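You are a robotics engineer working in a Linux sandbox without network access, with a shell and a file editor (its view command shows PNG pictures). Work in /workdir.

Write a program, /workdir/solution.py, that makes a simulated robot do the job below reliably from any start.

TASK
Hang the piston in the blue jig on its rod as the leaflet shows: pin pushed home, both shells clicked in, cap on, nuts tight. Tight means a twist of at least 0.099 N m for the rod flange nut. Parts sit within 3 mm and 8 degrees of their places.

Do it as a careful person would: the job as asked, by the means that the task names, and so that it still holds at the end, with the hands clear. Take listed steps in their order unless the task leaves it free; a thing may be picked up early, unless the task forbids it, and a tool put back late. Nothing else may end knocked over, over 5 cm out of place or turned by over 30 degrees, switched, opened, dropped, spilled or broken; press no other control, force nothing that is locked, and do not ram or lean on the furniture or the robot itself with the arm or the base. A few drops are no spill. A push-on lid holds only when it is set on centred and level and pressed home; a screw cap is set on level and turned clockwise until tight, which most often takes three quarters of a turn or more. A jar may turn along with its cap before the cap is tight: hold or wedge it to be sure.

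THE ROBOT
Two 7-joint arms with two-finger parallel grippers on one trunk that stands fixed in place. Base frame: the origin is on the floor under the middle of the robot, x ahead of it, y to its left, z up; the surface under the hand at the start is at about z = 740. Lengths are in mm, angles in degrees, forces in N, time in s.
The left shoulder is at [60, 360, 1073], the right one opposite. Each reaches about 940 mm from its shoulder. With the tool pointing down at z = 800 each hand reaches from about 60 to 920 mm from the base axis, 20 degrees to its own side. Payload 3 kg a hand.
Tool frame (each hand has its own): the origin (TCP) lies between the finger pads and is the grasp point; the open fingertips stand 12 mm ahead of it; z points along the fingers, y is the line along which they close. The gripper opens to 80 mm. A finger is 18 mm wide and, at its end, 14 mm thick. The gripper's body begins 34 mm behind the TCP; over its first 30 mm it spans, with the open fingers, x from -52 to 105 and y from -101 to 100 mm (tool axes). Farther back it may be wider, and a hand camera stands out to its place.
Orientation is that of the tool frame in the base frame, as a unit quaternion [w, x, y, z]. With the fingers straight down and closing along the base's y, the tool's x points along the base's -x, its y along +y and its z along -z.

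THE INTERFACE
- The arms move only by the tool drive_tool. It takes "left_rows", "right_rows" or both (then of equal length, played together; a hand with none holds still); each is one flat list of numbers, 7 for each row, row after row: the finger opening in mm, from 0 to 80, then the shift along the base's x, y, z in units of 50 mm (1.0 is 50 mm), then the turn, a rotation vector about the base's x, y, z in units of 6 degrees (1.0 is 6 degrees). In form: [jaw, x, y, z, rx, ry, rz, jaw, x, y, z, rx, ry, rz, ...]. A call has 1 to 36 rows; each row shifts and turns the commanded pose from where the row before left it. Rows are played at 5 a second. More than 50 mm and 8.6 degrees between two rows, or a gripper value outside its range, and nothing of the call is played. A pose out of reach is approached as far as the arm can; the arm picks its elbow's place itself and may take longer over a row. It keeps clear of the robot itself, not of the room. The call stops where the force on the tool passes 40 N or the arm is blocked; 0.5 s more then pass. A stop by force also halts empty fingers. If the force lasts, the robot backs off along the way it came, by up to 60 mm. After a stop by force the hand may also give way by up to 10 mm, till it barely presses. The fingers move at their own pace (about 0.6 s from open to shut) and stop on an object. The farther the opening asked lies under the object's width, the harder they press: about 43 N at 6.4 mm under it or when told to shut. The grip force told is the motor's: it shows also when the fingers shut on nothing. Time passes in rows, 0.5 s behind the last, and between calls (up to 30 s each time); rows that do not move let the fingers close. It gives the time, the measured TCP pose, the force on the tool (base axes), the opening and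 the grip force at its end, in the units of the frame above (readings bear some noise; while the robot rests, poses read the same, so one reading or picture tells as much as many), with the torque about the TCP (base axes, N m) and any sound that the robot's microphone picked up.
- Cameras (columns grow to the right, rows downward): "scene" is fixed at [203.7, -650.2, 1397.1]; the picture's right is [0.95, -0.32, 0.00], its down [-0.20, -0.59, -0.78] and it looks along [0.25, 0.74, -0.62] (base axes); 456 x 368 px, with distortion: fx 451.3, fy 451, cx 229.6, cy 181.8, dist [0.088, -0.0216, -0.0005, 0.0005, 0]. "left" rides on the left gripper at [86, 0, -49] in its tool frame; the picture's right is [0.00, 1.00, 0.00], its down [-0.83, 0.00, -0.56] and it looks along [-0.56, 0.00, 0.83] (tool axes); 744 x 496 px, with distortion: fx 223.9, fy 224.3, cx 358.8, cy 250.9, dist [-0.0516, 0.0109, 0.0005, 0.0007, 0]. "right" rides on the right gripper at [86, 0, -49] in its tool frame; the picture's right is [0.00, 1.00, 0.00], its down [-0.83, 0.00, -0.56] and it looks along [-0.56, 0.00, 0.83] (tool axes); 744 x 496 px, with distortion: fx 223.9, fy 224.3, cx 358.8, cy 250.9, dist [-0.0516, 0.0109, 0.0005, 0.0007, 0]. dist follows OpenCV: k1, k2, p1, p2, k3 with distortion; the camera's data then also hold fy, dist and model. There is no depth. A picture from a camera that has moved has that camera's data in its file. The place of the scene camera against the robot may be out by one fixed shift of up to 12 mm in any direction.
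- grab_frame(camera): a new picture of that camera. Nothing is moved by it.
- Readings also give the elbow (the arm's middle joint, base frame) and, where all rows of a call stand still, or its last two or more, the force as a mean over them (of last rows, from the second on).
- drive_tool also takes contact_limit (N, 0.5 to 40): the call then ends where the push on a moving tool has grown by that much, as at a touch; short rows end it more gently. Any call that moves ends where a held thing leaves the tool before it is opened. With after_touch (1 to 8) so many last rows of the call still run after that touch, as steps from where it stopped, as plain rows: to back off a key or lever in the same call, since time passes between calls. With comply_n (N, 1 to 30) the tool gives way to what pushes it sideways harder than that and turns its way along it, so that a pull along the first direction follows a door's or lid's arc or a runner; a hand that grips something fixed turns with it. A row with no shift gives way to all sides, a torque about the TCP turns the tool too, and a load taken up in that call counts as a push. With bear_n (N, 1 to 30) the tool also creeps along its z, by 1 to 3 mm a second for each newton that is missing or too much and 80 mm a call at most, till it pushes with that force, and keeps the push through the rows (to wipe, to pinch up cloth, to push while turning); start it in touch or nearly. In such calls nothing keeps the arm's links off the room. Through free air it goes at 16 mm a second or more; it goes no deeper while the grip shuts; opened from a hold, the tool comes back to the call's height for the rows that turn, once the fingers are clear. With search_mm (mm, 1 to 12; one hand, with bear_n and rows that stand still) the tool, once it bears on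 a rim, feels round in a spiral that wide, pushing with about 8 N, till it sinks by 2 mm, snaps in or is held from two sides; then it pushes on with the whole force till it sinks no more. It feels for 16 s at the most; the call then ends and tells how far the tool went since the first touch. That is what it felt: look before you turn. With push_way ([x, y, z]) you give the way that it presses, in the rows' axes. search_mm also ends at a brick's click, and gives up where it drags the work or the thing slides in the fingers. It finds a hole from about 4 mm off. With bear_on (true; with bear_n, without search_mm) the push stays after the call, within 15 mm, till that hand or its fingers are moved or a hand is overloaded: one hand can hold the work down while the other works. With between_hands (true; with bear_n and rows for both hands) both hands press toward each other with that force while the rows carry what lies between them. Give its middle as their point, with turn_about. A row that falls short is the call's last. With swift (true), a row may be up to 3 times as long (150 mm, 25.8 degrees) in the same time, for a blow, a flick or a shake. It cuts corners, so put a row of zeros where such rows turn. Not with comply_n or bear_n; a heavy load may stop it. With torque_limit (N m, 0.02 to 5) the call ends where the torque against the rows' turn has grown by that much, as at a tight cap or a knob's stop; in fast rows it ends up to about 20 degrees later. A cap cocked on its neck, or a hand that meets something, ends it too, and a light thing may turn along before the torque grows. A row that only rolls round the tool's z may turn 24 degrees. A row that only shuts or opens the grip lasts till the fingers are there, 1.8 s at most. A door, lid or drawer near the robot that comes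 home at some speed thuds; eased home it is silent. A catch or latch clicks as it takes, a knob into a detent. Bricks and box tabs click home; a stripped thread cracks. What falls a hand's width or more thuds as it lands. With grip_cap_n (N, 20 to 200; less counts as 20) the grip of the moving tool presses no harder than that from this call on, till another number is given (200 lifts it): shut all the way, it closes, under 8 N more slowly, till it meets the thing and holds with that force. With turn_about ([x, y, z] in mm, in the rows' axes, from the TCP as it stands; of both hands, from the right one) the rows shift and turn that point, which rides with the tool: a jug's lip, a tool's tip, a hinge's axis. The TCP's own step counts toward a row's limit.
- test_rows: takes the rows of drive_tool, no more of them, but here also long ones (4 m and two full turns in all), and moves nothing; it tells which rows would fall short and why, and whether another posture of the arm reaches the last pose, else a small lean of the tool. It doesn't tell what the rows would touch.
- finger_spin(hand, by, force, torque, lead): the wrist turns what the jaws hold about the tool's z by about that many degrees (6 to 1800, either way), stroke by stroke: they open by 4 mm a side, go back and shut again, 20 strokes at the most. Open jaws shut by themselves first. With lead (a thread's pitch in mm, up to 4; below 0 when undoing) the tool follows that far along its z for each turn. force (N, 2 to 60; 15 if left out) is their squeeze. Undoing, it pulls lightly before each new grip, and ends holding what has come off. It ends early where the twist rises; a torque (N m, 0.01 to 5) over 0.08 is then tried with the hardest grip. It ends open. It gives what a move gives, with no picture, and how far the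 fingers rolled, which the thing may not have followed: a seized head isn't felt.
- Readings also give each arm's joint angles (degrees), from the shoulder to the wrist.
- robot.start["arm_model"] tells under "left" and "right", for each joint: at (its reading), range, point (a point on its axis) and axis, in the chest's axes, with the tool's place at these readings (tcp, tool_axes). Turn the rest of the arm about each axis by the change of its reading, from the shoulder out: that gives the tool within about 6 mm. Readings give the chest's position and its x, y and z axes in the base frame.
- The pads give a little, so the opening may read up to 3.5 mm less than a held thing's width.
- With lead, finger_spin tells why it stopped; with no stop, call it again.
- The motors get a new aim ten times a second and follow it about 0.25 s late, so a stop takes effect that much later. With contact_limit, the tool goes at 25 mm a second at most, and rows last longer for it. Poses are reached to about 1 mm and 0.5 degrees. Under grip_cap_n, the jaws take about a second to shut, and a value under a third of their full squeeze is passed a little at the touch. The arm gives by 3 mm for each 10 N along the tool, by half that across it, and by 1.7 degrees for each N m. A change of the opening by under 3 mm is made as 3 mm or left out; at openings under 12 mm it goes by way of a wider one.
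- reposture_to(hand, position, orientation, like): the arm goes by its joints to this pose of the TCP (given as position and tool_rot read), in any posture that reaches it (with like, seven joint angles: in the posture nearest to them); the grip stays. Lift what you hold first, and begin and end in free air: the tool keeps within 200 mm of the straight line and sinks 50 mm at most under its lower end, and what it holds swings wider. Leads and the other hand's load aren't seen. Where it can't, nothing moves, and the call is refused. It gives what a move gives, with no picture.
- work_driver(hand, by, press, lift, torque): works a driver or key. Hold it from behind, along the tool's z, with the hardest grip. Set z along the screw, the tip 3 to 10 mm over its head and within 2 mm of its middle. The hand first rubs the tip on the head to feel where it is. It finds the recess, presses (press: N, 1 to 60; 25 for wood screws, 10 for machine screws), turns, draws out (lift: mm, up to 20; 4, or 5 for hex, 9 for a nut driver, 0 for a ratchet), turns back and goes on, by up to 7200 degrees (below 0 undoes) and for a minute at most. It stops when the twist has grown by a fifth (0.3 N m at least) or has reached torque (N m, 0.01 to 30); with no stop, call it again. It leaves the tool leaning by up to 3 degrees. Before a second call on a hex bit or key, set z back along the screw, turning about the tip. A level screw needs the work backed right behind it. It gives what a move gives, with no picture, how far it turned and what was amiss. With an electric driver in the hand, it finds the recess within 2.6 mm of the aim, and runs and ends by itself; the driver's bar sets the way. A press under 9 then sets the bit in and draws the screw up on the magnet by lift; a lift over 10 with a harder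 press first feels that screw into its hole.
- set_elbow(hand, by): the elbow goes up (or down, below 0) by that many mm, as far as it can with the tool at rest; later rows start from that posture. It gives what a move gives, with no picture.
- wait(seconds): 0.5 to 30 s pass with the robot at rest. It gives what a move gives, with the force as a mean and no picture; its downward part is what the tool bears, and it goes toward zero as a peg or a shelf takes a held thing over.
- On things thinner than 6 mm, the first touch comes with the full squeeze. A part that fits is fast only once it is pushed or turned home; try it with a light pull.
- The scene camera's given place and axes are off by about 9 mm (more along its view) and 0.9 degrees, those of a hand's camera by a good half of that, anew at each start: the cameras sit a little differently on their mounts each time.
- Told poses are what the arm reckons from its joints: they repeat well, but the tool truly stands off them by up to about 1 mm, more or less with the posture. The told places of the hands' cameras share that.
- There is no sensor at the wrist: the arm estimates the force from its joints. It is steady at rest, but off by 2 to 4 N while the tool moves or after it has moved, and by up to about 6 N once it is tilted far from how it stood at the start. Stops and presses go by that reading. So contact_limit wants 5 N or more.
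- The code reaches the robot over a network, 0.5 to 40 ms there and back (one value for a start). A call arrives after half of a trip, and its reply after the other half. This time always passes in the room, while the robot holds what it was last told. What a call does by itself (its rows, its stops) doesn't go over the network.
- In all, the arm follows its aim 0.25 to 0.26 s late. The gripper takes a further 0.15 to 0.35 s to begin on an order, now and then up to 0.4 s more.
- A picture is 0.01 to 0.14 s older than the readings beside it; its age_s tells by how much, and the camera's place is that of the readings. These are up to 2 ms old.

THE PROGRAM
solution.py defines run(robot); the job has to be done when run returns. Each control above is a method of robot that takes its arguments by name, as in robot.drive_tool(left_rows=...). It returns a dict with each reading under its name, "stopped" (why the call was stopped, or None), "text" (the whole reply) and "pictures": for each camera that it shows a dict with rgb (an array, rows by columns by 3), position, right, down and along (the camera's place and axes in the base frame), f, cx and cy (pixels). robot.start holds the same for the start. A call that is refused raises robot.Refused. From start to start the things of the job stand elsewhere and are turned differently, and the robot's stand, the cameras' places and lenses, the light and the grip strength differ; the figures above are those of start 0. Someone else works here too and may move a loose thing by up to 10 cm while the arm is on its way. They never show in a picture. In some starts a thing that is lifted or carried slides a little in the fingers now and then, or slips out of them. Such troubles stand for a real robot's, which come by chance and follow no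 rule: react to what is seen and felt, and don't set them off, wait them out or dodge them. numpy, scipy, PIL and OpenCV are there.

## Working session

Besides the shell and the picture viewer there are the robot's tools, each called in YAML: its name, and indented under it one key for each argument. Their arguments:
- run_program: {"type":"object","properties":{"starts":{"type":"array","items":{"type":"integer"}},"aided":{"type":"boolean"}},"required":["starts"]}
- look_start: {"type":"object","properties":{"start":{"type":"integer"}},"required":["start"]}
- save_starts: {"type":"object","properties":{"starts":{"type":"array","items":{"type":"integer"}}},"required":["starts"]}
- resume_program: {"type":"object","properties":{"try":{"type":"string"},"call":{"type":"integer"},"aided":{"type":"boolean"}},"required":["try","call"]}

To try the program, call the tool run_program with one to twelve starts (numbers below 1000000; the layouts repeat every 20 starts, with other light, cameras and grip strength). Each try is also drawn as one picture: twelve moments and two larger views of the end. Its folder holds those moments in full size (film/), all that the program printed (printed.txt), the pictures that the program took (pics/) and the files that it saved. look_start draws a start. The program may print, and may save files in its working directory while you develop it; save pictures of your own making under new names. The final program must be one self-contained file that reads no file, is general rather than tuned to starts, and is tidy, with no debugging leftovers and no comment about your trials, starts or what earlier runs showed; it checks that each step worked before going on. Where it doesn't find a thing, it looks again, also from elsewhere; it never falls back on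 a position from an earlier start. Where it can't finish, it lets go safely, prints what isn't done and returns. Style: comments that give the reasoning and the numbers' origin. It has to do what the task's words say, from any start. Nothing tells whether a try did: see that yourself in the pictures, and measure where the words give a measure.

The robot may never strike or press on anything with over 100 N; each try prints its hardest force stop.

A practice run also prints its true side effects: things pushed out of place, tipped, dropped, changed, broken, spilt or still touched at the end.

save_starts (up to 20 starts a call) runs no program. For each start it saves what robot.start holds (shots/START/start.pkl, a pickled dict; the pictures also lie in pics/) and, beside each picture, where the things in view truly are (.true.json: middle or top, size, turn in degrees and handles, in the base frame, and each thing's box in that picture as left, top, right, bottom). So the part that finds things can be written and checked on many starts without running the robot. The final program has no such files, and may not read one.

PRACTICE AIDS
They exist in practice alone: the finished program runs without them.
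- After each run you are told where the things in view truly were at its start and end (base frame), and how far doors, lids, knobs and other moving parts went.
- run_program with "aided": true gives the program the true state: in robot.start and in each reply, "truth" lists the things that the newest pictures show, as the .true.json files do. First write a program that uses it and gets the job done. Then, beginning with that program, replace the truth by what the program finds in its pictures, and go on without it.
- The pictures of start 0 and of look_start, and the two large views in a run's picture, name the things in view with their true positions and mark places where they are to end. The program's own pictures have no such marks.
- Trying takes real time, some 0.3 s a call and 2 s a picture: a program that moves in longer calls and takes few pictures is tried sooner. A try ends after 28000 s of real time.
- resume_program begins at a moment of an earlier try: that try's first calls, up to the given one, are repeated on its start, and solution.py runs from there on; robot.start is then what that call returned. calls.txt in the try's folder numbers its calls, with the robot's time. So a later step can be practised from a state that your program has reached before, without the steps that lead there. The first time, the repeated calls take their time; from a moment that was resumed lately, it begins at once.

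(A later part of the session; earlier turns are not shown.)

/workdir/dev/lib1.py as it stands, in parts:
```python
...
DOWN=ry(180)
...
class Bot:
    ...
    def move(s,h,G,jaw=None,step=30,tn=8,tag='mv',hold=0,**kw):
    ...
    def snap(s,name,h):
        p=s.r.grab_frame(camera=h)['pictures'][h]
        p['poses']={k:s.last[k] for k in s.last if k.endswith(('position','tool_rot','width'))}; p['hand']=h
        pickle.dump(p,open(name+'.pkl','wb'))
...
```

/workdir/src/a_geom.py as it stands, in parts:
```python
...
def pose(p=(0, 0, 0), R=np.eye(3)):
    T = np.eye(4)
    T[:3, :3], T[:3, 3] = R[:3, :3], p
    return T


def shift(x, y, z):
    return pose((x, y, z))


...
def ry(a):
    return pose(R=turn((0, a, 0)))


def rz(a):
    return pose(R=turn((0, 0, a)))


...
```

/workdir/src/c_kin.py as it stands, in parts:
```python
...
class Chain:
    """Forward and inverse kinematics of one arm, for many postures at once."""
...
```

View /workdir/dev/v.png

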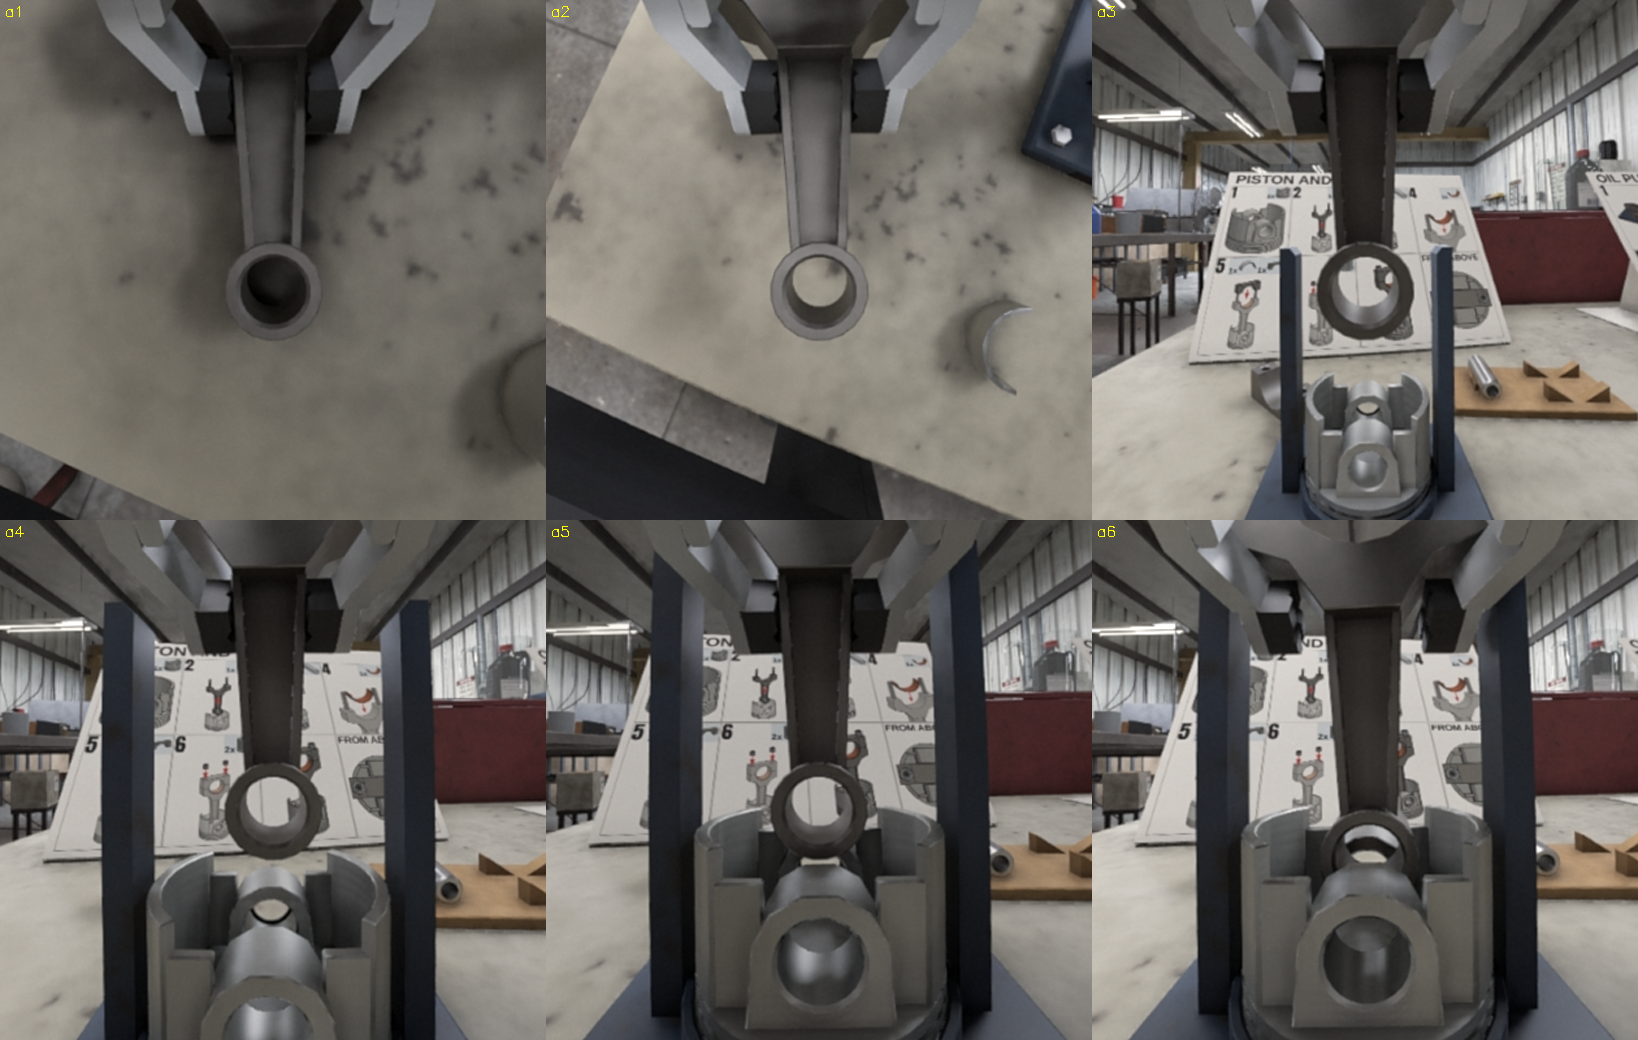

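View /workdir/runs/005_start0/film.png

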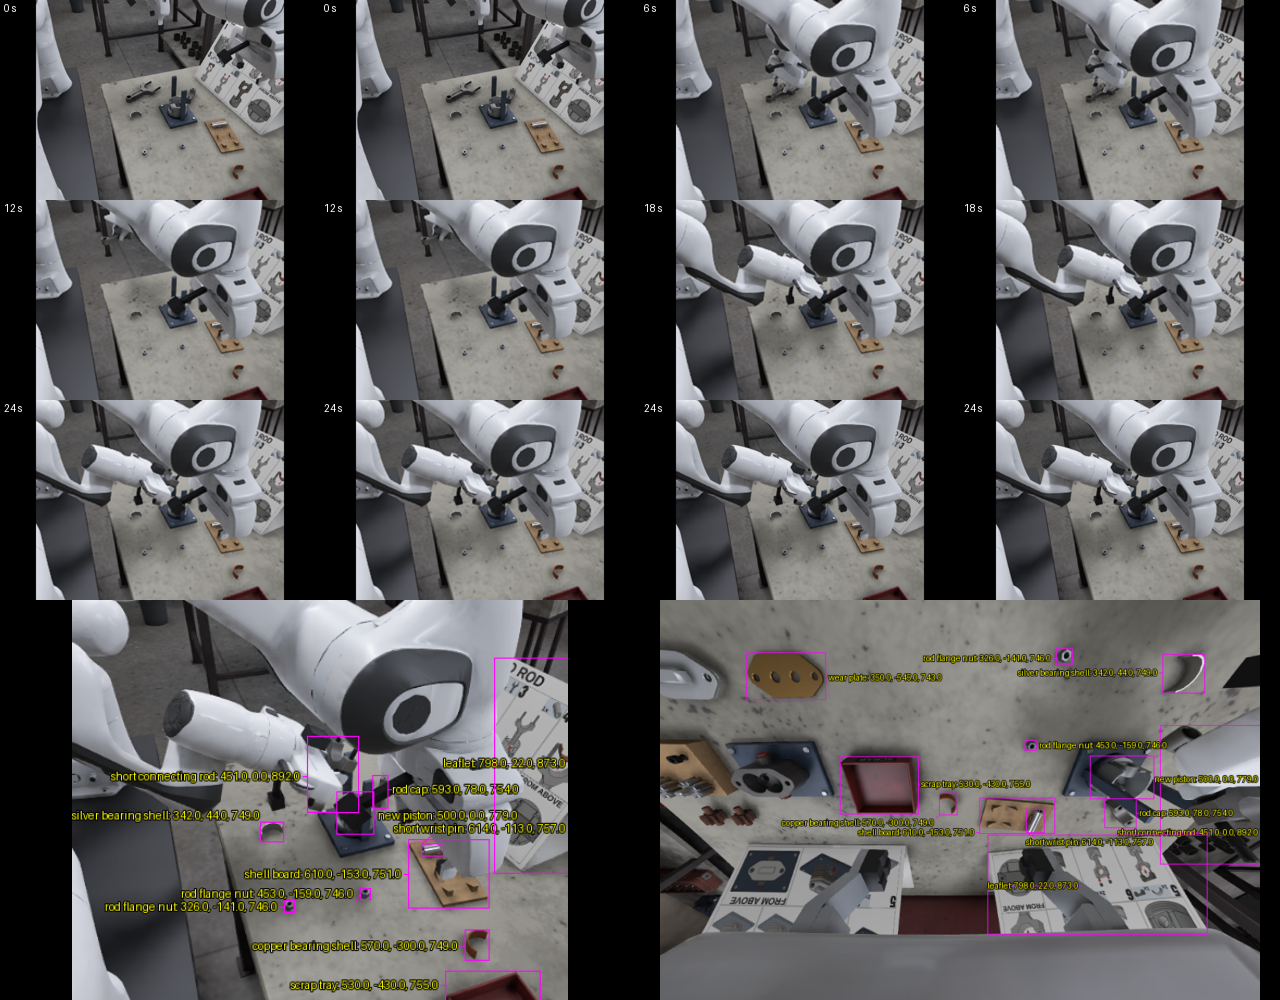

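```bash
cd /workdir; cat > dev/e5.py <<'E'
def campose(p,yaw,tilt):
    R=rz(yaw)@ry(tilt)@DOWN
    return pose(np.array(p,float)-R[:3,:3]@[86,0,-49],R)
def run(robot):
    b=Bot(robot)
    b.ch={h:Chain(robot.start['arm_model'][h],shift(0,0,1073)) for h in('left','right')}
    P=[t for t in robot.start['truth'] if t['name']=='new piston'][0]['centre']; x,y=P[:2]
    park={'left':shift(380,380,1080)@DOWN,'right':shift(380,-380,1080)@DOWN}
    b.move('right',park['right'],step=45)
    b.move('left',campose([520,80,1170],0,20),step=45); b.snap('first','left')
    for h,s in(('left',1),('right',-1)):
        o=0 if s>0 else -60
        for n,(dx,dy,z,yaw,tilt) in enumerate([(-110,50,1020,0,20),(-110,200,1020,0,20),(20,210,1020,-60,20),(20,70,1030,-110,25),(-20,110,1020,-30,0)]):
            b.move(h,campose([x+dx,y+s*dy+o,z],s*yaw,tilt),step=45); b.snap(f'{h[0]}{n}',h)
        if s>0: b.move(h,park[h],step=45)
E
cat src/a_geom.py src/c_kin.py dev/lib1.py dev/e5.py > solution.py
```

```text
(no output)
```

run_program:
  starts: [0,1,2,3,4,5,6,7,8,9,11,12]
  aided: true

```text
start 0: the program ran to its end; ended at 29 s after 24 calls; force stops 0; side effects: none; picture: runs/006_start0/film.png
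truly, at the start (base frame, mm): short connecting rod middle [406.0, 174.0, 751.0], turned -149.0 degrees; short wrist pin middle [614.0, -113.0, 757.0], turned -96.0 degrees; rod cap middle [593.0, 78.0, 754.0], turned -42.0 degrees; copper bearing shell middle [570.0, -300.0, 749.0], turned 143.0 degrees; silver bearing shell middle [342.0, 44.0, 749.0], turned 119.0 degrees; rod flange nut middle [326.0, -141.0, 746.0], turned -169.0 degrees; rod flange nut middle [453.0, -159.0, 746.0], turned -152.0 degrees; shell board middle [610.0, -153.0, 751.0], turned 174.0 degrees; leaflet middle [798.0, 22.0, 873.0], turned -82.0 degrees; new piston middle [500.0, 0.0, 779.0], turned -180.0 degrees; scrap tray middle [530.0, -430.0, 755.0], turned -90.0 degrees
truly, at the end (base frame, mm): short connecting rod middle [406.0, 174.0, 751.0], turned -149.0 degrees; short wrist pin middle [614.0, -113.0, 757.0], turned -96.0 degrees; rod cap middle [593.0, 78.0, 754.0], turned -42.0 degrees; copper bearing shell middle [570.0, -300.0, 749.0], turned 143.0 degrees; silver bearing shell middle [342.0, 44.0, 749.0], turned 119.0 degrees; rod flange nut middle [326.0, -141.0, 746.0], turned -169.0 degrees; rod flange nut middle [453.0, -159.0, 746.0], turned -152.0 degrees; shell board middle [610.0, -153.0, 751.0], turned 174.0 degrees; new piston middle [500.0, 0.0, 779.0], turned -180.0 degrees; leaflet middle [798.0, 22.0, 873.0], turned -82.0 degrees; scrap tray middle [530.0, -430.0, 755.0], turned -90.0 degrees
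mv r [380.6, -379.8, 1081.3] err [0.6, 0.2, 1.3] 0.0 F [-0.7, -0.2, 0.5] M [-0.08, -0.12, -0.06] w 80.0 0.0 J [3, -43, -6, 155, -5, 67, 1] t 2.9  
mv l [583.5, 79.2, 1095.3] err [-0.6, -0.8, 0.8] 0.4 F [-1.8, -1.0, 0.4] M [0.25, 0.08, 0.22] w 80.0 0.0 J [13, 20, 14, 87, 4, 92, 27] t 4.5  
mv l [454.2, 51.0, 943.3] err [0.1, 1.0, -1.2] 0.6 F [-0.8, -0.7, 0.1] M [0.38, -0.01, 0.16] w 80.0 0.0 J [17, 11, 18, 123, 9, 63, 30] t 6.0  
mv l [454.3, 199.9, 945.2] err [0.2, -0.1, 0.7] 0.4 F [-0.9, -2.0, 0.0] M [0.4, -0.09, 0.1] w 80.0 0.2 J [8, 0, 11, 136, 8, 63, 15] t 7.4  
mv l [552.5, 153.5, 944.0] err [0.5, -1.0, -0.5] 0.3 F [-1.3, -1.0, 1.3] M [-0.14, -0.04, 0.07] w 80.0 0.0 J [12, 16, 15, 115, -16, 67, -24] t 9.7  
mv l [500.4, 17.1, 948.6] err [-0.0, 0.9, -0.6] 0.1 F [-1.0, 0.2, 0.9] M [0.01, 0.11, 0.08] w 80.0 0.1 J [22, 18, 24, 115, -33, 65, -46] t 11.7  
mv l [554.5, 65.9, 971.2] err [0.0, -1.1, 0.2] 0.4 F [-0.7, -0.4, 1.7] M [0.12, -0.13, 0.33] w 80.0 0.1 J [15, 12, 16, 119, -4, 50, 4] t 14.4  
mv l [378.7, 380.2, 1079.6] err [-1.3, 0.2, -0.4] 0.5 F [-0.5, -0.4, 0.0] M [0.03, -0.06, 0.18] w 80.0 0.0 J [-2, -43, -1, 156, -1, 67, -3] t 16.8  
mv r [452.9, -111.1, 945.0] err [-1.2, -1.1, 0.5] 0.2 F [0.0, -0.7, -1.3] M [-0.02, -0.15, 0.02] w 80.0 0.0 J [18, 6, 11, 129, 10, 63, 24] t 19.5  
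mv r [453.5, -257.9, 943.4] err [-0.6, 2.1, -1.1] 0.2 F [-1.5, -1.9, -1.0] M [0.17, -0.31, -0.05] w 80.0 0.1 J [9, -2, 4, 139, 5, 63, 10] t 21.6  
mv r [552.6, -216.3, 944.9] err [0.6, -1.8, 0.4] 0.5 F [-1.4, -1.2, -1.3] M [-0.07, -0.29, 0.05] w 80.0 0.1 J [13, 12, 8, 121, -16, 64, -31] t 24.6  
mv r [499.1, -76.1, 949.1] err [-1.3, 0.1, -0.1] 0.2 F [0.3, -1.5, 1.5] M [0.39, -0.17, 0.08] w 80.0 0.1 J [22, 10, 18, 124, -32, 59, -50] t 26.5  
mv r [554.3, -126.1, 970.8] err [-0.2, 0.9, -0.2] 0.2 F [-0.6, -0.6, -0.2] M [0.01, -0.13, 0.09] w 80.0 0.1 J [15, 7, 10, 126, -2, 47, -3] t 29.3

start 1: the program ran to its end; ended at 27 s after 24 calls; force stops 0; side effects: none; picture: runs/006_start1/film.png
truly, at the start (base frame, mm): short connecting rod middle [677.0, 221.0, 751.0], turned -164.0 degrees; short wrist pin middle [656.0, -84.0, 757.0], turned -95.0 degrees; rod cap middle [517.0, -42.0, 754.0], turned -2.0 degrees; copper bearing shell middle [526.0, -141.0, 749.0], turned 108.0 degrees; silver bearing shell middle [473.0, -197.0, 749.0], turned 134.0 degrees; rod flange nut middle [453.0, 111.0, 746.0], turned -67.0 degrees; rod flange nut middle [785.0, -118.0, 746.0], turned -13.0 degrees; shell board middle [652.0, -124.0, 751.0], turned 175.0 degrees; scrap tray middle [680.0, -380.0, 755.0], turned -90.0 degrees; new piston middle [650.0, 50.0, 779.0], turned -180.0 degrees; wear plate middle [500.0, -495.0, 743.0], turned -90.0 degrees
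truly, at the end (base frame, mm): short connecting rod middle [677.0, 221.0, 751.0], turned -164.0 degrees; short wrist pin middle [656.0, -84.0, 757.0], turned -95.0 degrees; rod cap middle [517.0, -42.0, 754.0], turned -2.0 degrees; copper bearing shell middle [526.0, -141.0, 749.0], turned 108.0 degrees; silver bearing shell middle [473.0, -197.0, 749.0], turned 134.0 degrees; rod flange nut middle [453.0, 111.0, 746.0], turned -67.0 degrees; rod flange nut middle [785.0, -118.0, 746.0], turned -13.0 degrees; shell board middle [652.0, -124.0, 751.0], turned 175.0 degrees; new piston middle [650.0, 50.0, 779.0], turned -180.0 degrees; leaflet middle [956.0, 16.0, 873.0], turned -89.0 degrees; scrap tray middle [680.0, -380.0, 755.0], turned -90.0 degrees
mv r [379.7, -379.3, 1079.8] err [-0.3, 0.7, -0.2] 0.3 F [0.7, 0.2, -0.1] M [0.04, 0.15, -0.06] w 80.0 0.1 J [1, -43, -4, 156, -3, 67, -1] t 2.0  
mv l [584.2, 80.0, 1095.1] err [0.1, 0.0, 0.6] 0.4 F [-0.4, 0.4, -0.8] M [-0.2, 0.27, -0.28] w 80.0 0.1 J [18, 19, 9, 87, 6, 92, 26] t 3.7  
mv l [603.7, 100.8, 944.5] err [-0.4, 0.8, -0.0] 0.5 F [0.9, -0.5, 0.5] M [0.14, 0.32, -0.19] w 80.0 0.0 J [16, 28, 8, 96, 5, 74, 22] t 5.3  
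mv l [603.6, 249.4, 944.8] err [-0.5, -0.6, 0.3] 0.5 F [0.8, 0.6, -0.9] M [-0.09, 0.4, -0.24] w 80.0 0.1 J [8, 21, 3, 107, 3, 72, 10] t 6.6  
mv l [702.2, 204.8, 945.0] err [0.2, 0.3, 0.5] 0.5 F [1.7, 0.7, -0.6] M [0.0, 0.46, -0.19] w 80.0 0.0 J [11, 36, 8, 84, -19, 76, -35] t 8.8  
mv l [650.7, 66.1, 949.1] err [0.3, -0.1, -0.1] 0.5 F [2.2, 1.9, 0.1] M [-0.37, 0.43, 0.13] w 80.0 0.1 J [20, 31, 16, 94, -36, 67, -59] t 10.7  
mv l [705.0, 117.2, 970.7] err [0.5, 0.2, -0.3] 0.3 F [-3.0, 0.3, -0.2] M [-0.17, -0.05, -0.15] w 80.0 0.0 J [12, 30, 10, 91, -6, 59, -6] t 13.5  
mv l [379.1, 379.4, 1079.5] err [-0.9, -0.6, -0.5] 0.3 F [-0.1, -0.3, 0.0] M [-0.01, 0.19, 0.12] w 80.0 0.0 J [-2, -43, -1, 156, -1, 67, -3] t 16.1  
mv r [604.0, -60.6, 943.7] err [-0.1, -0.6, -0.8] 0.1 F [1.0, 0.1, 0.7] M [0.01, 0.16, -0.03] w 80.0 0.0 J [16, 31, 12, 92, 3, 75, 26] t 19.0  
mv r [603.9, -210.7, 945.1] err [-0.2, -0.7, 0.6] 0.2 F [0.2, 1.5, 0.2] M [-0.22, 0.14, 0.08] w 80.0 0.0 J [7, 22, 8, 106, 2, 72, 13] t 20.4  
mv r [703.1, -164.2, 944.2] err [1.1, 0.3, -0.3] 0.2 F [-0.7, 0.3, -0.3] M [-0.26, -0.1, -0.08] w 80.0 0.0 J [12, 40, 12, 78, -20, 80, -31] t 22.5  
mv r [649.9, -26.6, 948.8] err [-0.5, -0.4, -0.4] 0.2 F [1.5, 0.2, -1.0] M [-0.25, 0.0, -0.18] w 80.0 0.0 J [20, 35, 19, 88, -37, 71, -57] t 24.4  
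mv r [705.2, -76.4, 971.4] err [0.7, 0.6, 0.4] 0.5 F [-1.0, 0.8, -0.5] M [-0.12, -0.09, 0.06] w 80.0 0.1 J [13, 34, 13, 86, -9, 61, -1] t 27.2

start 2: the program ran to its end; ended at 28 s after 24 calls; force stops 0; side effects: none; picture: runs/006_start2/film.png
truly, at the start (base frame, mm): short connecting rod middle [380.0, 157.0, 751.0], turned -94.0 degrees; short wrist pin middle [414.0, -87.0, 757.0], turned -83.0 degrees; rod cap middle [523.0, 169.0, 754.0], turned -108.0 degrees; copper bearing shell middle [302.0, 68.0, 749.0], turned -92.0 degrees; silver bearing shell middle [559.0, -94.0, 749.0], turned -49.0 degrees; rod flange nut middle [319.0, -184.0, 746.0], turned 50.0 degrees; rod flange nut middle [336.0, -144.0, 746.0], turned -173.0 degrees; shell board middle [419.0, -127.0, 751.0], turned -173.0 degrees; leaflet middle [704.0, 46.0, 873.0], turned -89.0 degrees; new piston middle [450.0, 50.0, 779.0], turned -180.0 degrees; scrap tray middle [480.0, -380.0, 755.0], turned -90.0 degrees
truly, at the end (base frame, mm): short connecting rod middle [380.0, 157.0, 751.0], turned -94.0 degrees; short wrist pin middle [414.0, -87.0, 757.0], turned -83.0 degrees; rod cap middle [523.0, 169.0, 754.0], turned -108.0 degrees; copper bearing shell middle [302.0, 68.0, 749.0], turned -92.0 degrees; silver bearing shell middle [559.0, -94.0, 749.0], turned -49.0 degrees; rod flange nut middle [319.0, -184.0, 746.0], turned 50.0 degrees; rod flange nut middle [336.0, -144.0, 746.0], turned -173.0 degrees; new piston middle [450.0, 50.0, 779.0], turned -180.0 degrees; shell board middle [419.0, -127.0, 751.0], turned -173.0 degrees; leaflet middle [704.0, 46.0, 873.0], turned -89.0 degrees; scrap tray middle [480.0, -380.0, 755.0],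 turned -90.0 degrees
mv r [380.3, -380.0, 1080.2] err [0.3, 0.0, 0.2] 0.1 F [1.6, 0.1, 0.0] M [-0.02, 0.25, 0.13] w 80.0 0.1 J [7, -43, -9, 156, -7, 67, 3] t 2.1  
mv l [583.9, 80.4, 1094.1] err [-0.2, 0.4, -0.4] 0.1 F [-0.6, -0.8, -0.6] M [0.16, -0.08, -0.18] w 80.0 0.0 J [15, 19, 13, 87, 5, 92, 26] t 3.8  
mv l [403.4, 100.5, 944.9] err [-0.7, 0.5, 0.4] 0.1 F [0.7, -0.4, 1.1] M [0.16, 0.09, -0.07] w 80.0 0.0 J [17, 0, 16, 137, 12, 61, 25] t 5.6  
mv l [404.8, 249.9, 944.7] err [0.7, -0.1, 0.2] 0.3 F [-1.1, -1.6, -0.5] M [0.09, -0.08, -0.08] w 80.0 0.0 J [8, -10, 7, 148, 7, 62, 10] t 6.9  
mv l [502.6, 204.6, 945.0] err [0.6, 0.1, 0.5] 0.4 F [-1.5, -0.9, 0.2] M [0.13, 0.04, -0.12] w 80.0 0.1 J [13, 6, 11, 130, -15, 62, -27] t 9.1  
mv l [450.2, 65.9, 949.2] err [-0.2, -0.3, -0.0] 0.3 F [-1.4, -1.8, 0.2] M [0.43, -0.08, 0.03] w 80.0 0.1 J [23, 6, 21, 130, -29, 59, -47] t 11.0  
mv l [504.2, 116.7, 971.7] err [-0.3, -0.3, 0.7] 0.3 F [-1.1, -1.5, 1.4] M [0.26, 0.1, 0.02] w 80.0 0.1 J [15, 1, 14, 134, 0, 46, -1] t 13.8  
mv l [379.8, 379.6, 1078.8] err [-0.2, -0.4, -1.2] 0.5 F [0.3, -1.6, 0.5] M [0.29, 0.17, 0.02] w 80.0 0.0 J [-1, -43, -2, 156, -1, 66, -2] t 15.7  
mv r [404.8, -60.9, 945.6] err [0.7, -0.9, 1.1] 0.1 F [-1.3, -0.2, 0.6] M [0.02, -0.15, 0.12] w 80.0 0.0 J [25, 3, 12, 132, 13, 61, 29] t 18.6  
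mv r [403.9, -209.3, 943.1] err [-0.2, 0.7, -1.4] 0.2 F [0.3, -0.4, 0.8] M [-0.09, 0.04, 0.13] w 80.0 0.0 J [16, -8, 4, 146, 8, 61, 16] t 20.8  
mv r [502.3, -164.6, 946.1] err [0.3, -0.1, 1.6] 0.1 F [-0.8, -0.1, 0.1] M [-0.06, -0.03, 0.11] w 80.0 0.2 J [19, 8, 8, 126, -13, 64, -25] t 23.0  
mv r [450.4, -26.0, 947.6] err [-0.0, 0.2, -1.6] 0.2 F [-0.3, -0.3, 0.3] M [0.11, -0.14, 0.11] w 80.0 0.0 J [30, 10, 18, 124, -29, 62, -45] t 25.0  
mv r [504.4, -76.0, 971.2] err [-0.1, 1.0, 0.2] 0.5 F [0.9, 0.3, 0.2] M [-0.08, 0.06, 0.07] w 80.0 0.0 J [22, 4, 11, 130, -1, 47, 4] t 27.7

start 3: the program ran to its end; ended at 28 s after 24 calls; force stops 0; side effects: none; picture: runs/006_start3/film.png
truly, at the start (base frame, mm): short connecting rod middle [484.0, 82.0, 751.0], turned 173.0 degrees; short wrist pin middle [487.0, -193.0, 757.0], turned -89.0 degrees; rod cap middle [691.0, 184.0, 754.0], turned 141.0 degrees; copper bearing shell middle [380.0, -230.0, 749.0], turned 49.0 degrees; silver bearing shell middle [449.0, -66.0, 749.0], turned 43.0 degrees; rod flange nut middle [566.0, -146.0, 746.0], turned 52.0 degrees; rod flange nut middle [620.0, -97.0, 746.0], turned -13.0 degrees; new piston middle [550.0, -50.0, 779.0], turned -180.0 degrees; shell board middle [488.0, -233.0, 751.0], turned -179.0 degrees; leaflet middle [807.0, -99.0, 873.0], turned -97.0 degrees; scrap tray middle [580.0, -480.0, 755.0], turned -90.0 degrees
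truly, at the end (base frame, mm): short connecting rod middle [484.0, 82.0, 751.0], turned 173.0 degrees; short wrist pin middle [487.0, -193.0, 757.0], turned -89.0 degrees; rod cap middle [691.0, 184.0, 754.0], turned 141.0 degrees; copper bearing shell middle [380.0, -230.0, 749.0], turned 49.0 degrees; silver bearing shell middle [449.0, -66.0, 749.0], turned 43.0 degrees; rod flange nut middle [566.0, -146.0, 746.0], turned 52.0 degrees; rod flange nut middle [620.0, -97.0, 746.0], turned -13.0 degrees; new piston middle [550.0, -50.0, 779.0], turned -180.0 degrees; leaflet middle [807.0, -99.0, 873.0], turned -97.0 degrees; shell board middle [488.0, -233.0, 751.0], turned -179.0 degrees; scrap tray middle [580.0, -480.0, 755.0], turned -90.0 degrees
mv r [379.8, -379.4, 1079.3] err [-0.2, 0.6, -0.7] 0.3 F [0.2, 1.5, 0.5] M [-0.26, -0.06, -0.06] w 80.0 0.0 J [5, -43, -8, 156, -6, 67, 2] t 2.0  
mv l [583.6, 79.5, 1095.0] err [-0.5, -0.5, 0.5] 0.2 F [0.1, 1.4, 0.1] M [-0.02, -0.28, -0.11] w 80.0 0.0 J [16, 20, 11, 87, 5, 92, 27] t 3.4  
mv l [503.8, 0.0, 944.4] err [-0.3, 0.0, -0.1] 0.4 F [0.8, 1.4, 0.7] M [-0.01, -0.14, 0.0] w 80.0 0.0 J [22, 22, 15, 107, 7, 68, 33] t 5.0  
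mv l [504.6, 151.1, 945.7] err [0.5, 1.1, 1.2] 0.3 F [-0.4, 1.6, -0.6] M [-0.12, -0.28, -0.22] w 80.0 0.2 J [13, 10, 10, 123, 7, 66, 19] t 6.3  
mv l [602.1, 103.2, 944.0] err [0.1, -1.3, -0.5] 0.5 F [0.3, 0.3, -0.1] M [-0.11, -0.28, -0.23] w 80.0 0.0 J [17, 27, 14, 99, -17, 73, -23] t 8.5  
mv l [551.1, -33.0, 949.1] err [0.7, 0.8, -0.1] 0.2 F [1.8, -0.5, -0.4] M [-0.02, 0.16, -0.27] w 80.0 0.0 J [27, 29, 21, 97, -34, 71, -48] t 10.4  
mv l [604.0, 16.7, 971.3] err [-0.5, -0.3, 0.3] 0.5 F [1.0, 0.9, 0.7] M [-0.15, -0.13, -0.11] w 80.0 0.0 J [19, 23, 14, 104, -7, 55, 7] t 13.2  
mv l [380.3, 379.5, 1079.1] err [0.3, -0.5, -0.9] 0.4 F [1.9, 0.4, -0.3] M [0.07, 0.05, -0.1] w 80.0 0.1 J [0, -43, -3, 156, -2, 67, -2] t 15.7  
mv r [504.0, -161.5, 945.8] err [-0.1, -1.5, 1.3] 0.2 F [0.2, 1.3, 0.8] M [-0.3, 0.02, 0.01] w 80.0 0.0 J [17, 9, 5, 124, 7, 66, 18] t 18.4  
mv r [504.3, -307.3, 944.6] err [0.2, 2.7, 0.1] 0.2 F [0.4, 0.9, -0.2] M [-0.17, -0.14, -0.05] w 80.0 0.1 J [8, 4, -2, 131, 2, 65, 4] t 20.5  
mv r [600.9, -266.4, 943.9] err [-1.1, -1.9, -0.6] 0.2 F [-0.2, 1.3, 0.6] M [-0.22, 0.06, 0.16] w 80.0 0.0 J [11, 17, 3, 114, -17, 64, -36] t 23.4  
mv r [550.6, -126.5, 949.7] err [0.2, -0.3, 0.5] 0.3 F [0.2, 0.5, 0.3] M [-0.26, 0.1, -0.08] w 80.0 0.1 J [20, 12, 12, 123, -33, 56, -57] t 25.3  
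mv r [605.1, -177.5, 970.7] err [0.6, -0.5, -0.3] 0.5 F [0.2, -0.3, -1.2] M [-0.1, -0.02, -0.04] w 80.0 0.1 J [13, 11, 6, 120, -2, 49, -10] t 28.2

start 4: the program ran to its end; ended at 31 s after 24 calls; force stops 0; side effects: none; picture: runs/006_start4/film.png
truly, at the start (base frame, mm): short connecting rod middle [735.0, 182.0, 751.0], turned 177.0 degrees; short wrist pin middle [797.0, -171.0, 757.0], turned -80.0 degrees; rod cap middle [599.0, 55.0, 754.0], turned 35.0 degrees; copper bearing shell middle [794.0, -93.0, 749.0], turned -74.0 degrees; silver bearing shell middle [613.0, -184.0, 749.0], turned 157.0 degrees; rod flange nut middle [719.0, -115.0, 746.0], turned -93.0 degrees; rod flange nut middle [606.0, -129.0, 746.0], turned 69.0 degrees; new piston middle [750.0, 0.0, 779.0], turned -180.0 degrees; shell board middle [804.0, -211.0, 751.0], turned -170.0 degrees; scrap tray middle [780.0, -430.0, 755.0], turned -90.0 degrees; wear plate middle [600.0, -545.0, 743.0], turned -90.0 degrees
truly, at the end (base frame, mm): short connecting rod middle [735.0, 182.0, 751.0], turned 177.0 degrees; short wrist pin middle [797.0, -171.0, 757.0], turned -80.0 degrees; rod cap middle [599.0, 55.0, 754.0], turned 35.0 degrees; copper bearing shell middle [794.0, -93.0, 749.0], turned -74.0 degrees; silver bearing shell middle [613.0, -184.0, 749.0], turned 157.0 degrees; rod flange nut middle [719.0, -115.0, 746.0], turned -93.0 degrees; rod flange nut middle [606.0, -129.0, 746.0], turned 69.0 degrees; shell board middle [804.0, -211.0, 751.0], turned -170.0 degrees; new piston middle [750.0, 0.0, 779.0], turned -180.0 degrees; leaflet middle [1026.0, -54.0, 873.0], turned -102.0 degrees; scrap tray middle [780.0, -430.0,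 755.0], turned -90.0 degrees
mv r [379.7, -379.6, 1079.9] err [-0.3, 0.4, -0.1] 0.2 F [0.1, 2.6, 0.6] M [-0.37, 0.09, -0.1] w 80.0 0.1 J [3, -43, -6, 156, -4, 67, 0] t 1.9  
mv l [583.5, 80.3, 1093.7] err [-0.6, 0.3, -0.8] 0.2 F [1.6, 0.8, -2.2] M [-0.02, 0.1, 0.11] w 80.0 0.0 J [17, 19, 10, 87, 6, 92, 26] t 3.4  
mv l [704.3, 50.1, 945.9] err [0.2, 0.1, 1.4] 0.2 F [-0.2, -0.1, -0.7] M [-0.04, -0.04, -0.09] w 80.0 0.2 J [19, 54, 8, 52, 2, 93, 25] t 5.7  
mv l [704.2, 199.4, 944.0] err [0.1, -0.6, -0.5] 0.3 F [0.2, -1.2, 0.6] M [0.18, -0.13, -0.05] w 80.0 0.1 J [9, 41, 5, 75, 1, 84, 13] t 7.9  
mv l [767.4, 170.9, 944.6] err [-34.6, 16.4, 0.1] 20.4 F [0.5, 0.6, 0.9] M [0.02, -0.03, 0.06] w 80.0 0.1 J [16, 69, 5, 24, -12, 105, -22] t 10.4  
mv l [749.8, 15.9, 948.9] err [-0.6, -0.3, -0.3] 0.3 F [-3.2, 1.2, 0.7] M [-0.14, -0.19, -0.06] w 80.0 0.0 J [29, 56, 7, 51, -31, 81, -70] t 12.8  
mv l [770.0, 38.2, 957.8] err [-34.5, -28.8, -13.2] 49.0 F [-0.1, -2.1, 0.1] M [0.2, 0.03, -0.16] w 80.0 0.0 J [27, 68, 4, 27, -18, 92, -47] t 14.4  
mv l [379.7, 380.0, 1078.6] err [-0.3, 0.0, -1.4] 0.2 F [0.1, -1.3, -1.2] M [0.09, 0.12, -0.04] w 80.0 0.1 J [2, -43, -5, 156, -4, 67, 0] t 17.9  
mv r [703.3, -111.0, 946.8] err [-0.8, -1.0, 2.3] 0.2 F [-0.7, 3.0, 1.7] M [-0.43, -0.18, 0.11] w 80.0 0.0 J [16, 46, 5, 65, 3, 87, 20] t 21.2  
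mv r [703.5, -257.7, 943.2] err [-0.6, 2.3, -1.3] 0.2 F [1.3, 0.0, 1.3] M [-0.16, 0.1, -0.01] w 80.0 0.1 J [7, 38, 2, 79, 2, 82, 8] t 23.4  
mv r [791.2, -219.5, 944.8] err [-10.8, -5.0, 0.3] 6.3 F [0.1, -0.4, 1.7] M [-0.05, -0.21, 0.06] w 80.0 0.0 J [14, 68, 2, 27, -15, 100, -39] t 25.6  
mv r [749.9, -77.4, 949.1] err [-0.5, -1.2, -0.1] 0.4 F [0.2, 0.1, 0.1] M [0.04, 0.05, 0.06] w 80.0 0.0 J [25, 46, 4, 68, -29, 72, -71] t 28.6  
mv r [806.0, -126.6, 971.4] err [1.5, 0.4, 0.4] 0.6 F [0.4, 2.2, -0.6] M [0.0, 0.2, -0.05] w 80.0 0.0 J [16, 53, 2, 52, -2, 76, -12] t 31.4

start 5: the program ran to its end; ended at 30 s after 24 calls; force stops 0; side effects: none; picture: runs/006_start5/film.png
truly, at the start (base frame, mm): short connecting rod middle [481.0, 183.0, 751.0], turned -163.0 degrees; short wrist pin middle [513.0, -53.0, 757.0], turned -93.0 degrees; rod cap middle [630.0, 241.0, 754.0], turned -7.0 degrees; copper bearing shell middle [579.0, -267.0, 749.0], turned 9.0 degrees; silver bearing shell middle [355.0, -63.0, 749.0], turned 59.0 degrees; rod flange nut middle [666.0, -12.0, 746.0], turned 4.0 degrees; rod flange nut middle [614.0, 71.0, 746.0], turned 126.0 degrees; shell board middle [510.0, -93.0, 751.0], turned 177.0 degrees; new piston middle [550.0, 50.0, 779.0], turned -180.0 degrees; scrap tray middle [580.0, -380.0, 755.0], turned -90.0 degrees; leaflet middle [847.0, 18.0, 873.0], turned -86.0 degrees
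truly, at the end (base frame, mm): short connecting rod middle [481.0, 183.0, 751.0], turned -163.0 degrees; short wrist pin middle [513.0, -53.0, 757.0], turned -93.0 degrees; rod cap middle [630.0, 241.0, 754.0], turned -7.0 degrees; copper bearing shell middle [579.0, -267.0, 749.0], turned 9.0 degrees; silver bearing shell middle [355.0, -63.0, 749.0], turned 59.0 degrees; rod flange nut middle [666.0, -12.0, 746.0], turned 4.0 degrees; rod flange nut middle [614.0, 71.0, 746.0], turned 126.0 degrees; new piston middle [550.0, 50.0, 779.0], turned -180.0 degrees; shell board middle [510.0, -93.0, 751.0], turned 177.0 degrees; leaflet middle [847.0, 18.0, 873.0], turned -86.0 degrees; scrap tray middle [580.0, -380.0, 755.0], turned -90.0 degrees
mv r [380.0, -379.9, 1079.1] err [0.0, 0.1, -0.9] 0.3 F [2.1, 2.2, 1.7] M [-0.21, 0.19, 0.04] w 80.0 0.0 J [8, -43, -10, 156, -7, 67, 3] t 2.0  
mv l [584.0, 81.4, 1095.2] err [-0.1, 1.4, 0.7] 0.2 F [-0.2, 0.9, 2.1] M [-0.24, 0.0, 0.21] w 80.0 0.2 J [13, 20, 14, 87, 4, 92, 27] t 4.6  
mv l [504.0, 99.7, 944.4] err [-0.1, -0.3, -0.1] 0.1 F [-0.2, -0.5, 1.6] M [0.12, -0.06, 0.3] w 80.0 0.0 J [13, 14, 15, 119, 6, 66, 24] t 6.0  
mv l [504.7, 248.0, 944.4] err [0.6, -2.0, -0.1] 0.5 F [-0.5, -1.4, 1.6] M [0.1, -0.01, 0.08] w 80.0 0.0 J [5, 6, 8, 129, 4, 65, 11] t 8.2  
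mv l [601.3, 206.5, 944.3] err [-0.7, 2.0, -0.2] 0.2 F [1.1, -0.5, 1.4] M [-0.07, -0.08, 0.18] w 80.0 0.0 J [8, 20, 12, 110, -18, 68, -30] t 11.0  
mv l [550.7, 66.3, 949.6] err [0.3, 0.1, 0.4] 0.3 F [1.0, -0.4, -0.3] M [-0.19, 0.03, 0.02] w 80.0 0.1 J [18, 18, 21, 114, -35, 62, -52] t 12.9  
mv l [604.9, 116.3, 970.7] err [0.4, -0.7, -0.3] 0.4 F [0.8, 0.0, 0.7] M [-0.06, 0.06, 0.2] w 80.0 0.1 J [10, 15, 14, 115, -5, 50, -2] t 15.7  
mv l [379.0, 380.1, 1078.4] err [-1.0, 0.1, -1.6] 0.6 F [0.4, -0.9, -0.2] M [-0.01, -0.02, 0.07] w 80.0 0.0 J [-4, -43, 0, 156, 0, 67, -4] t 18.0  
mv r [504.1, -61.7, 945.5] err [0.0, -1.7, 1.0] 0.2 F [3.8, 1.9, -0.2] M [-0.3, 0.4, -0.03] w 80.0 0.0 J [24, 16, 7, 115, 9, 67, 26] t 21.1  
mv r [503.2, -210.5, 944.3] err [-0.9, -0.5, -0.2] 0.2 F [3.0, 2.8, 0.1] M [-0.36, 0.38, 0.06] w 80.0 0.0 J [15, 7, 1, 127, 6, 65, 13] t 22.4  
mv r [603.1, -163.1, 944.4] err [1.1, 1.4, -0.1] 0.3 F [2.6, -0.5, 0.6] M [0.08, 0.26, -0.14] w 80.0 0.0 J [20, 22, 4, 106, -14, 69, -29] t 25.3  
mv r [550.1, -26.5, 948.5] err [-0.3, -0.3, -0.7] 0.4 F [1.5, -0.4, -1.3] M [0.0, 0.14, -0.08] w 80.0 0.0 J [29, 21, 13, 109, -32, 64, -51] t 27.2  
mv r [605.0, -76.9, 970.6] err [0.5, 0.1, -0.4] 0.1 F [0.9, 0.7, 2.1] M [-0.03, 0.06, -0.1] w 80.0 0.0 J [22, 18, 6, 111, -2, 52, -1] t 29.9

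start 6: the program crashed; ended at 0 s after 1 calls; force stops 0; side effects: none; picture: runs/006_start6/film.png
truly, at the start (base frame, mm): short connecting rod middle [567.0, 246.0, 751.0], turned -160.0 degrees; short wrist pin middle [618.0, -73.0, 757.0], turned -71.0 degrees; rod cap middle [474.0, 336.0, 754.0], turned 99.0 degrees; copper bearing shell middle [433.0, -2.0, 749.0], turned 155.0 degrees; silver bearing shell middle [597.0, -155.0, 755.0], turned -143.0 degrees; rod flange nut middle [514.0, 70.0, 746.0], turned 9.0 degrees; rod flange nut middle [392.0, -137.0, 746.0], turned 13.0 degrees; shell board middle [631.0, -111.0, 751.0], turned -161.0 degrees; new piston middle [600.0, 100.0, 779.0], turned -180.0 degrees; scrap tray middle [630.0, -330.0, 755.0], turned -90.0 degrees; wear plate middle [450.0, -445.0, 743.0], turned -90.0 degrees; leaflet middle [848.0, 166.0, 873.0], turned -80.0 degrees
truly, at the end (base frame, mm): short connecting rod middle [567.0, 246.0, 751.0], turned -160.0 degrees; short wrist pin middle [618.0, -73.0, 757.0], turned -71.0 degrees; rod cap middle [474.0, 336.0, 754.0], turned 99.0 degrees; copper bearing shell middle [433.0, -2.0, 749.0], turned 155.0 degrees; silver bearing shell middle [597.0, -155.0, 755.0], turned -143.0 degrees; rod flange nut middle [514.0, 70.0, 746.0], turned 9.0 degrees; rod flange nut middle [392.0, -137.0, 746.0], turned 13.0 degrees; shell board middle [631.0, -111.0, 751.0], turned -161.0 degrees; new piston middle [600.0, 100.0, 779.0], turned -180.0 degrees; scrap tray middle [630.0, -330.0, 755.0], turned -90.0 degrees; wear plate middle [450.0, -445.0, 743.0], turned -90.0 degrees; leaflet middle [848.0, 166.0, 873.0], turned -80.0 degrees
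Traceback (most recent call last):
  File "solution.py", line 300, in run
    b.move('right',park['right'],step=45)
    ~~~~~~^^^^^^^^^^^^^^^^^^^^^^^^^^^^^^^
  File "solution.py", line 272, in move
    s.last=s.r.drive_tool(**{h+'_rows':flat(rows[i:i+36])},**kw)
           ~~~~~~~~~~~~~~^^^^^^^^^^^^^^^^^^^^^^^^^^^^^^^^^^^^^^^
Refused: 80.1 is not a number from 0 to 80

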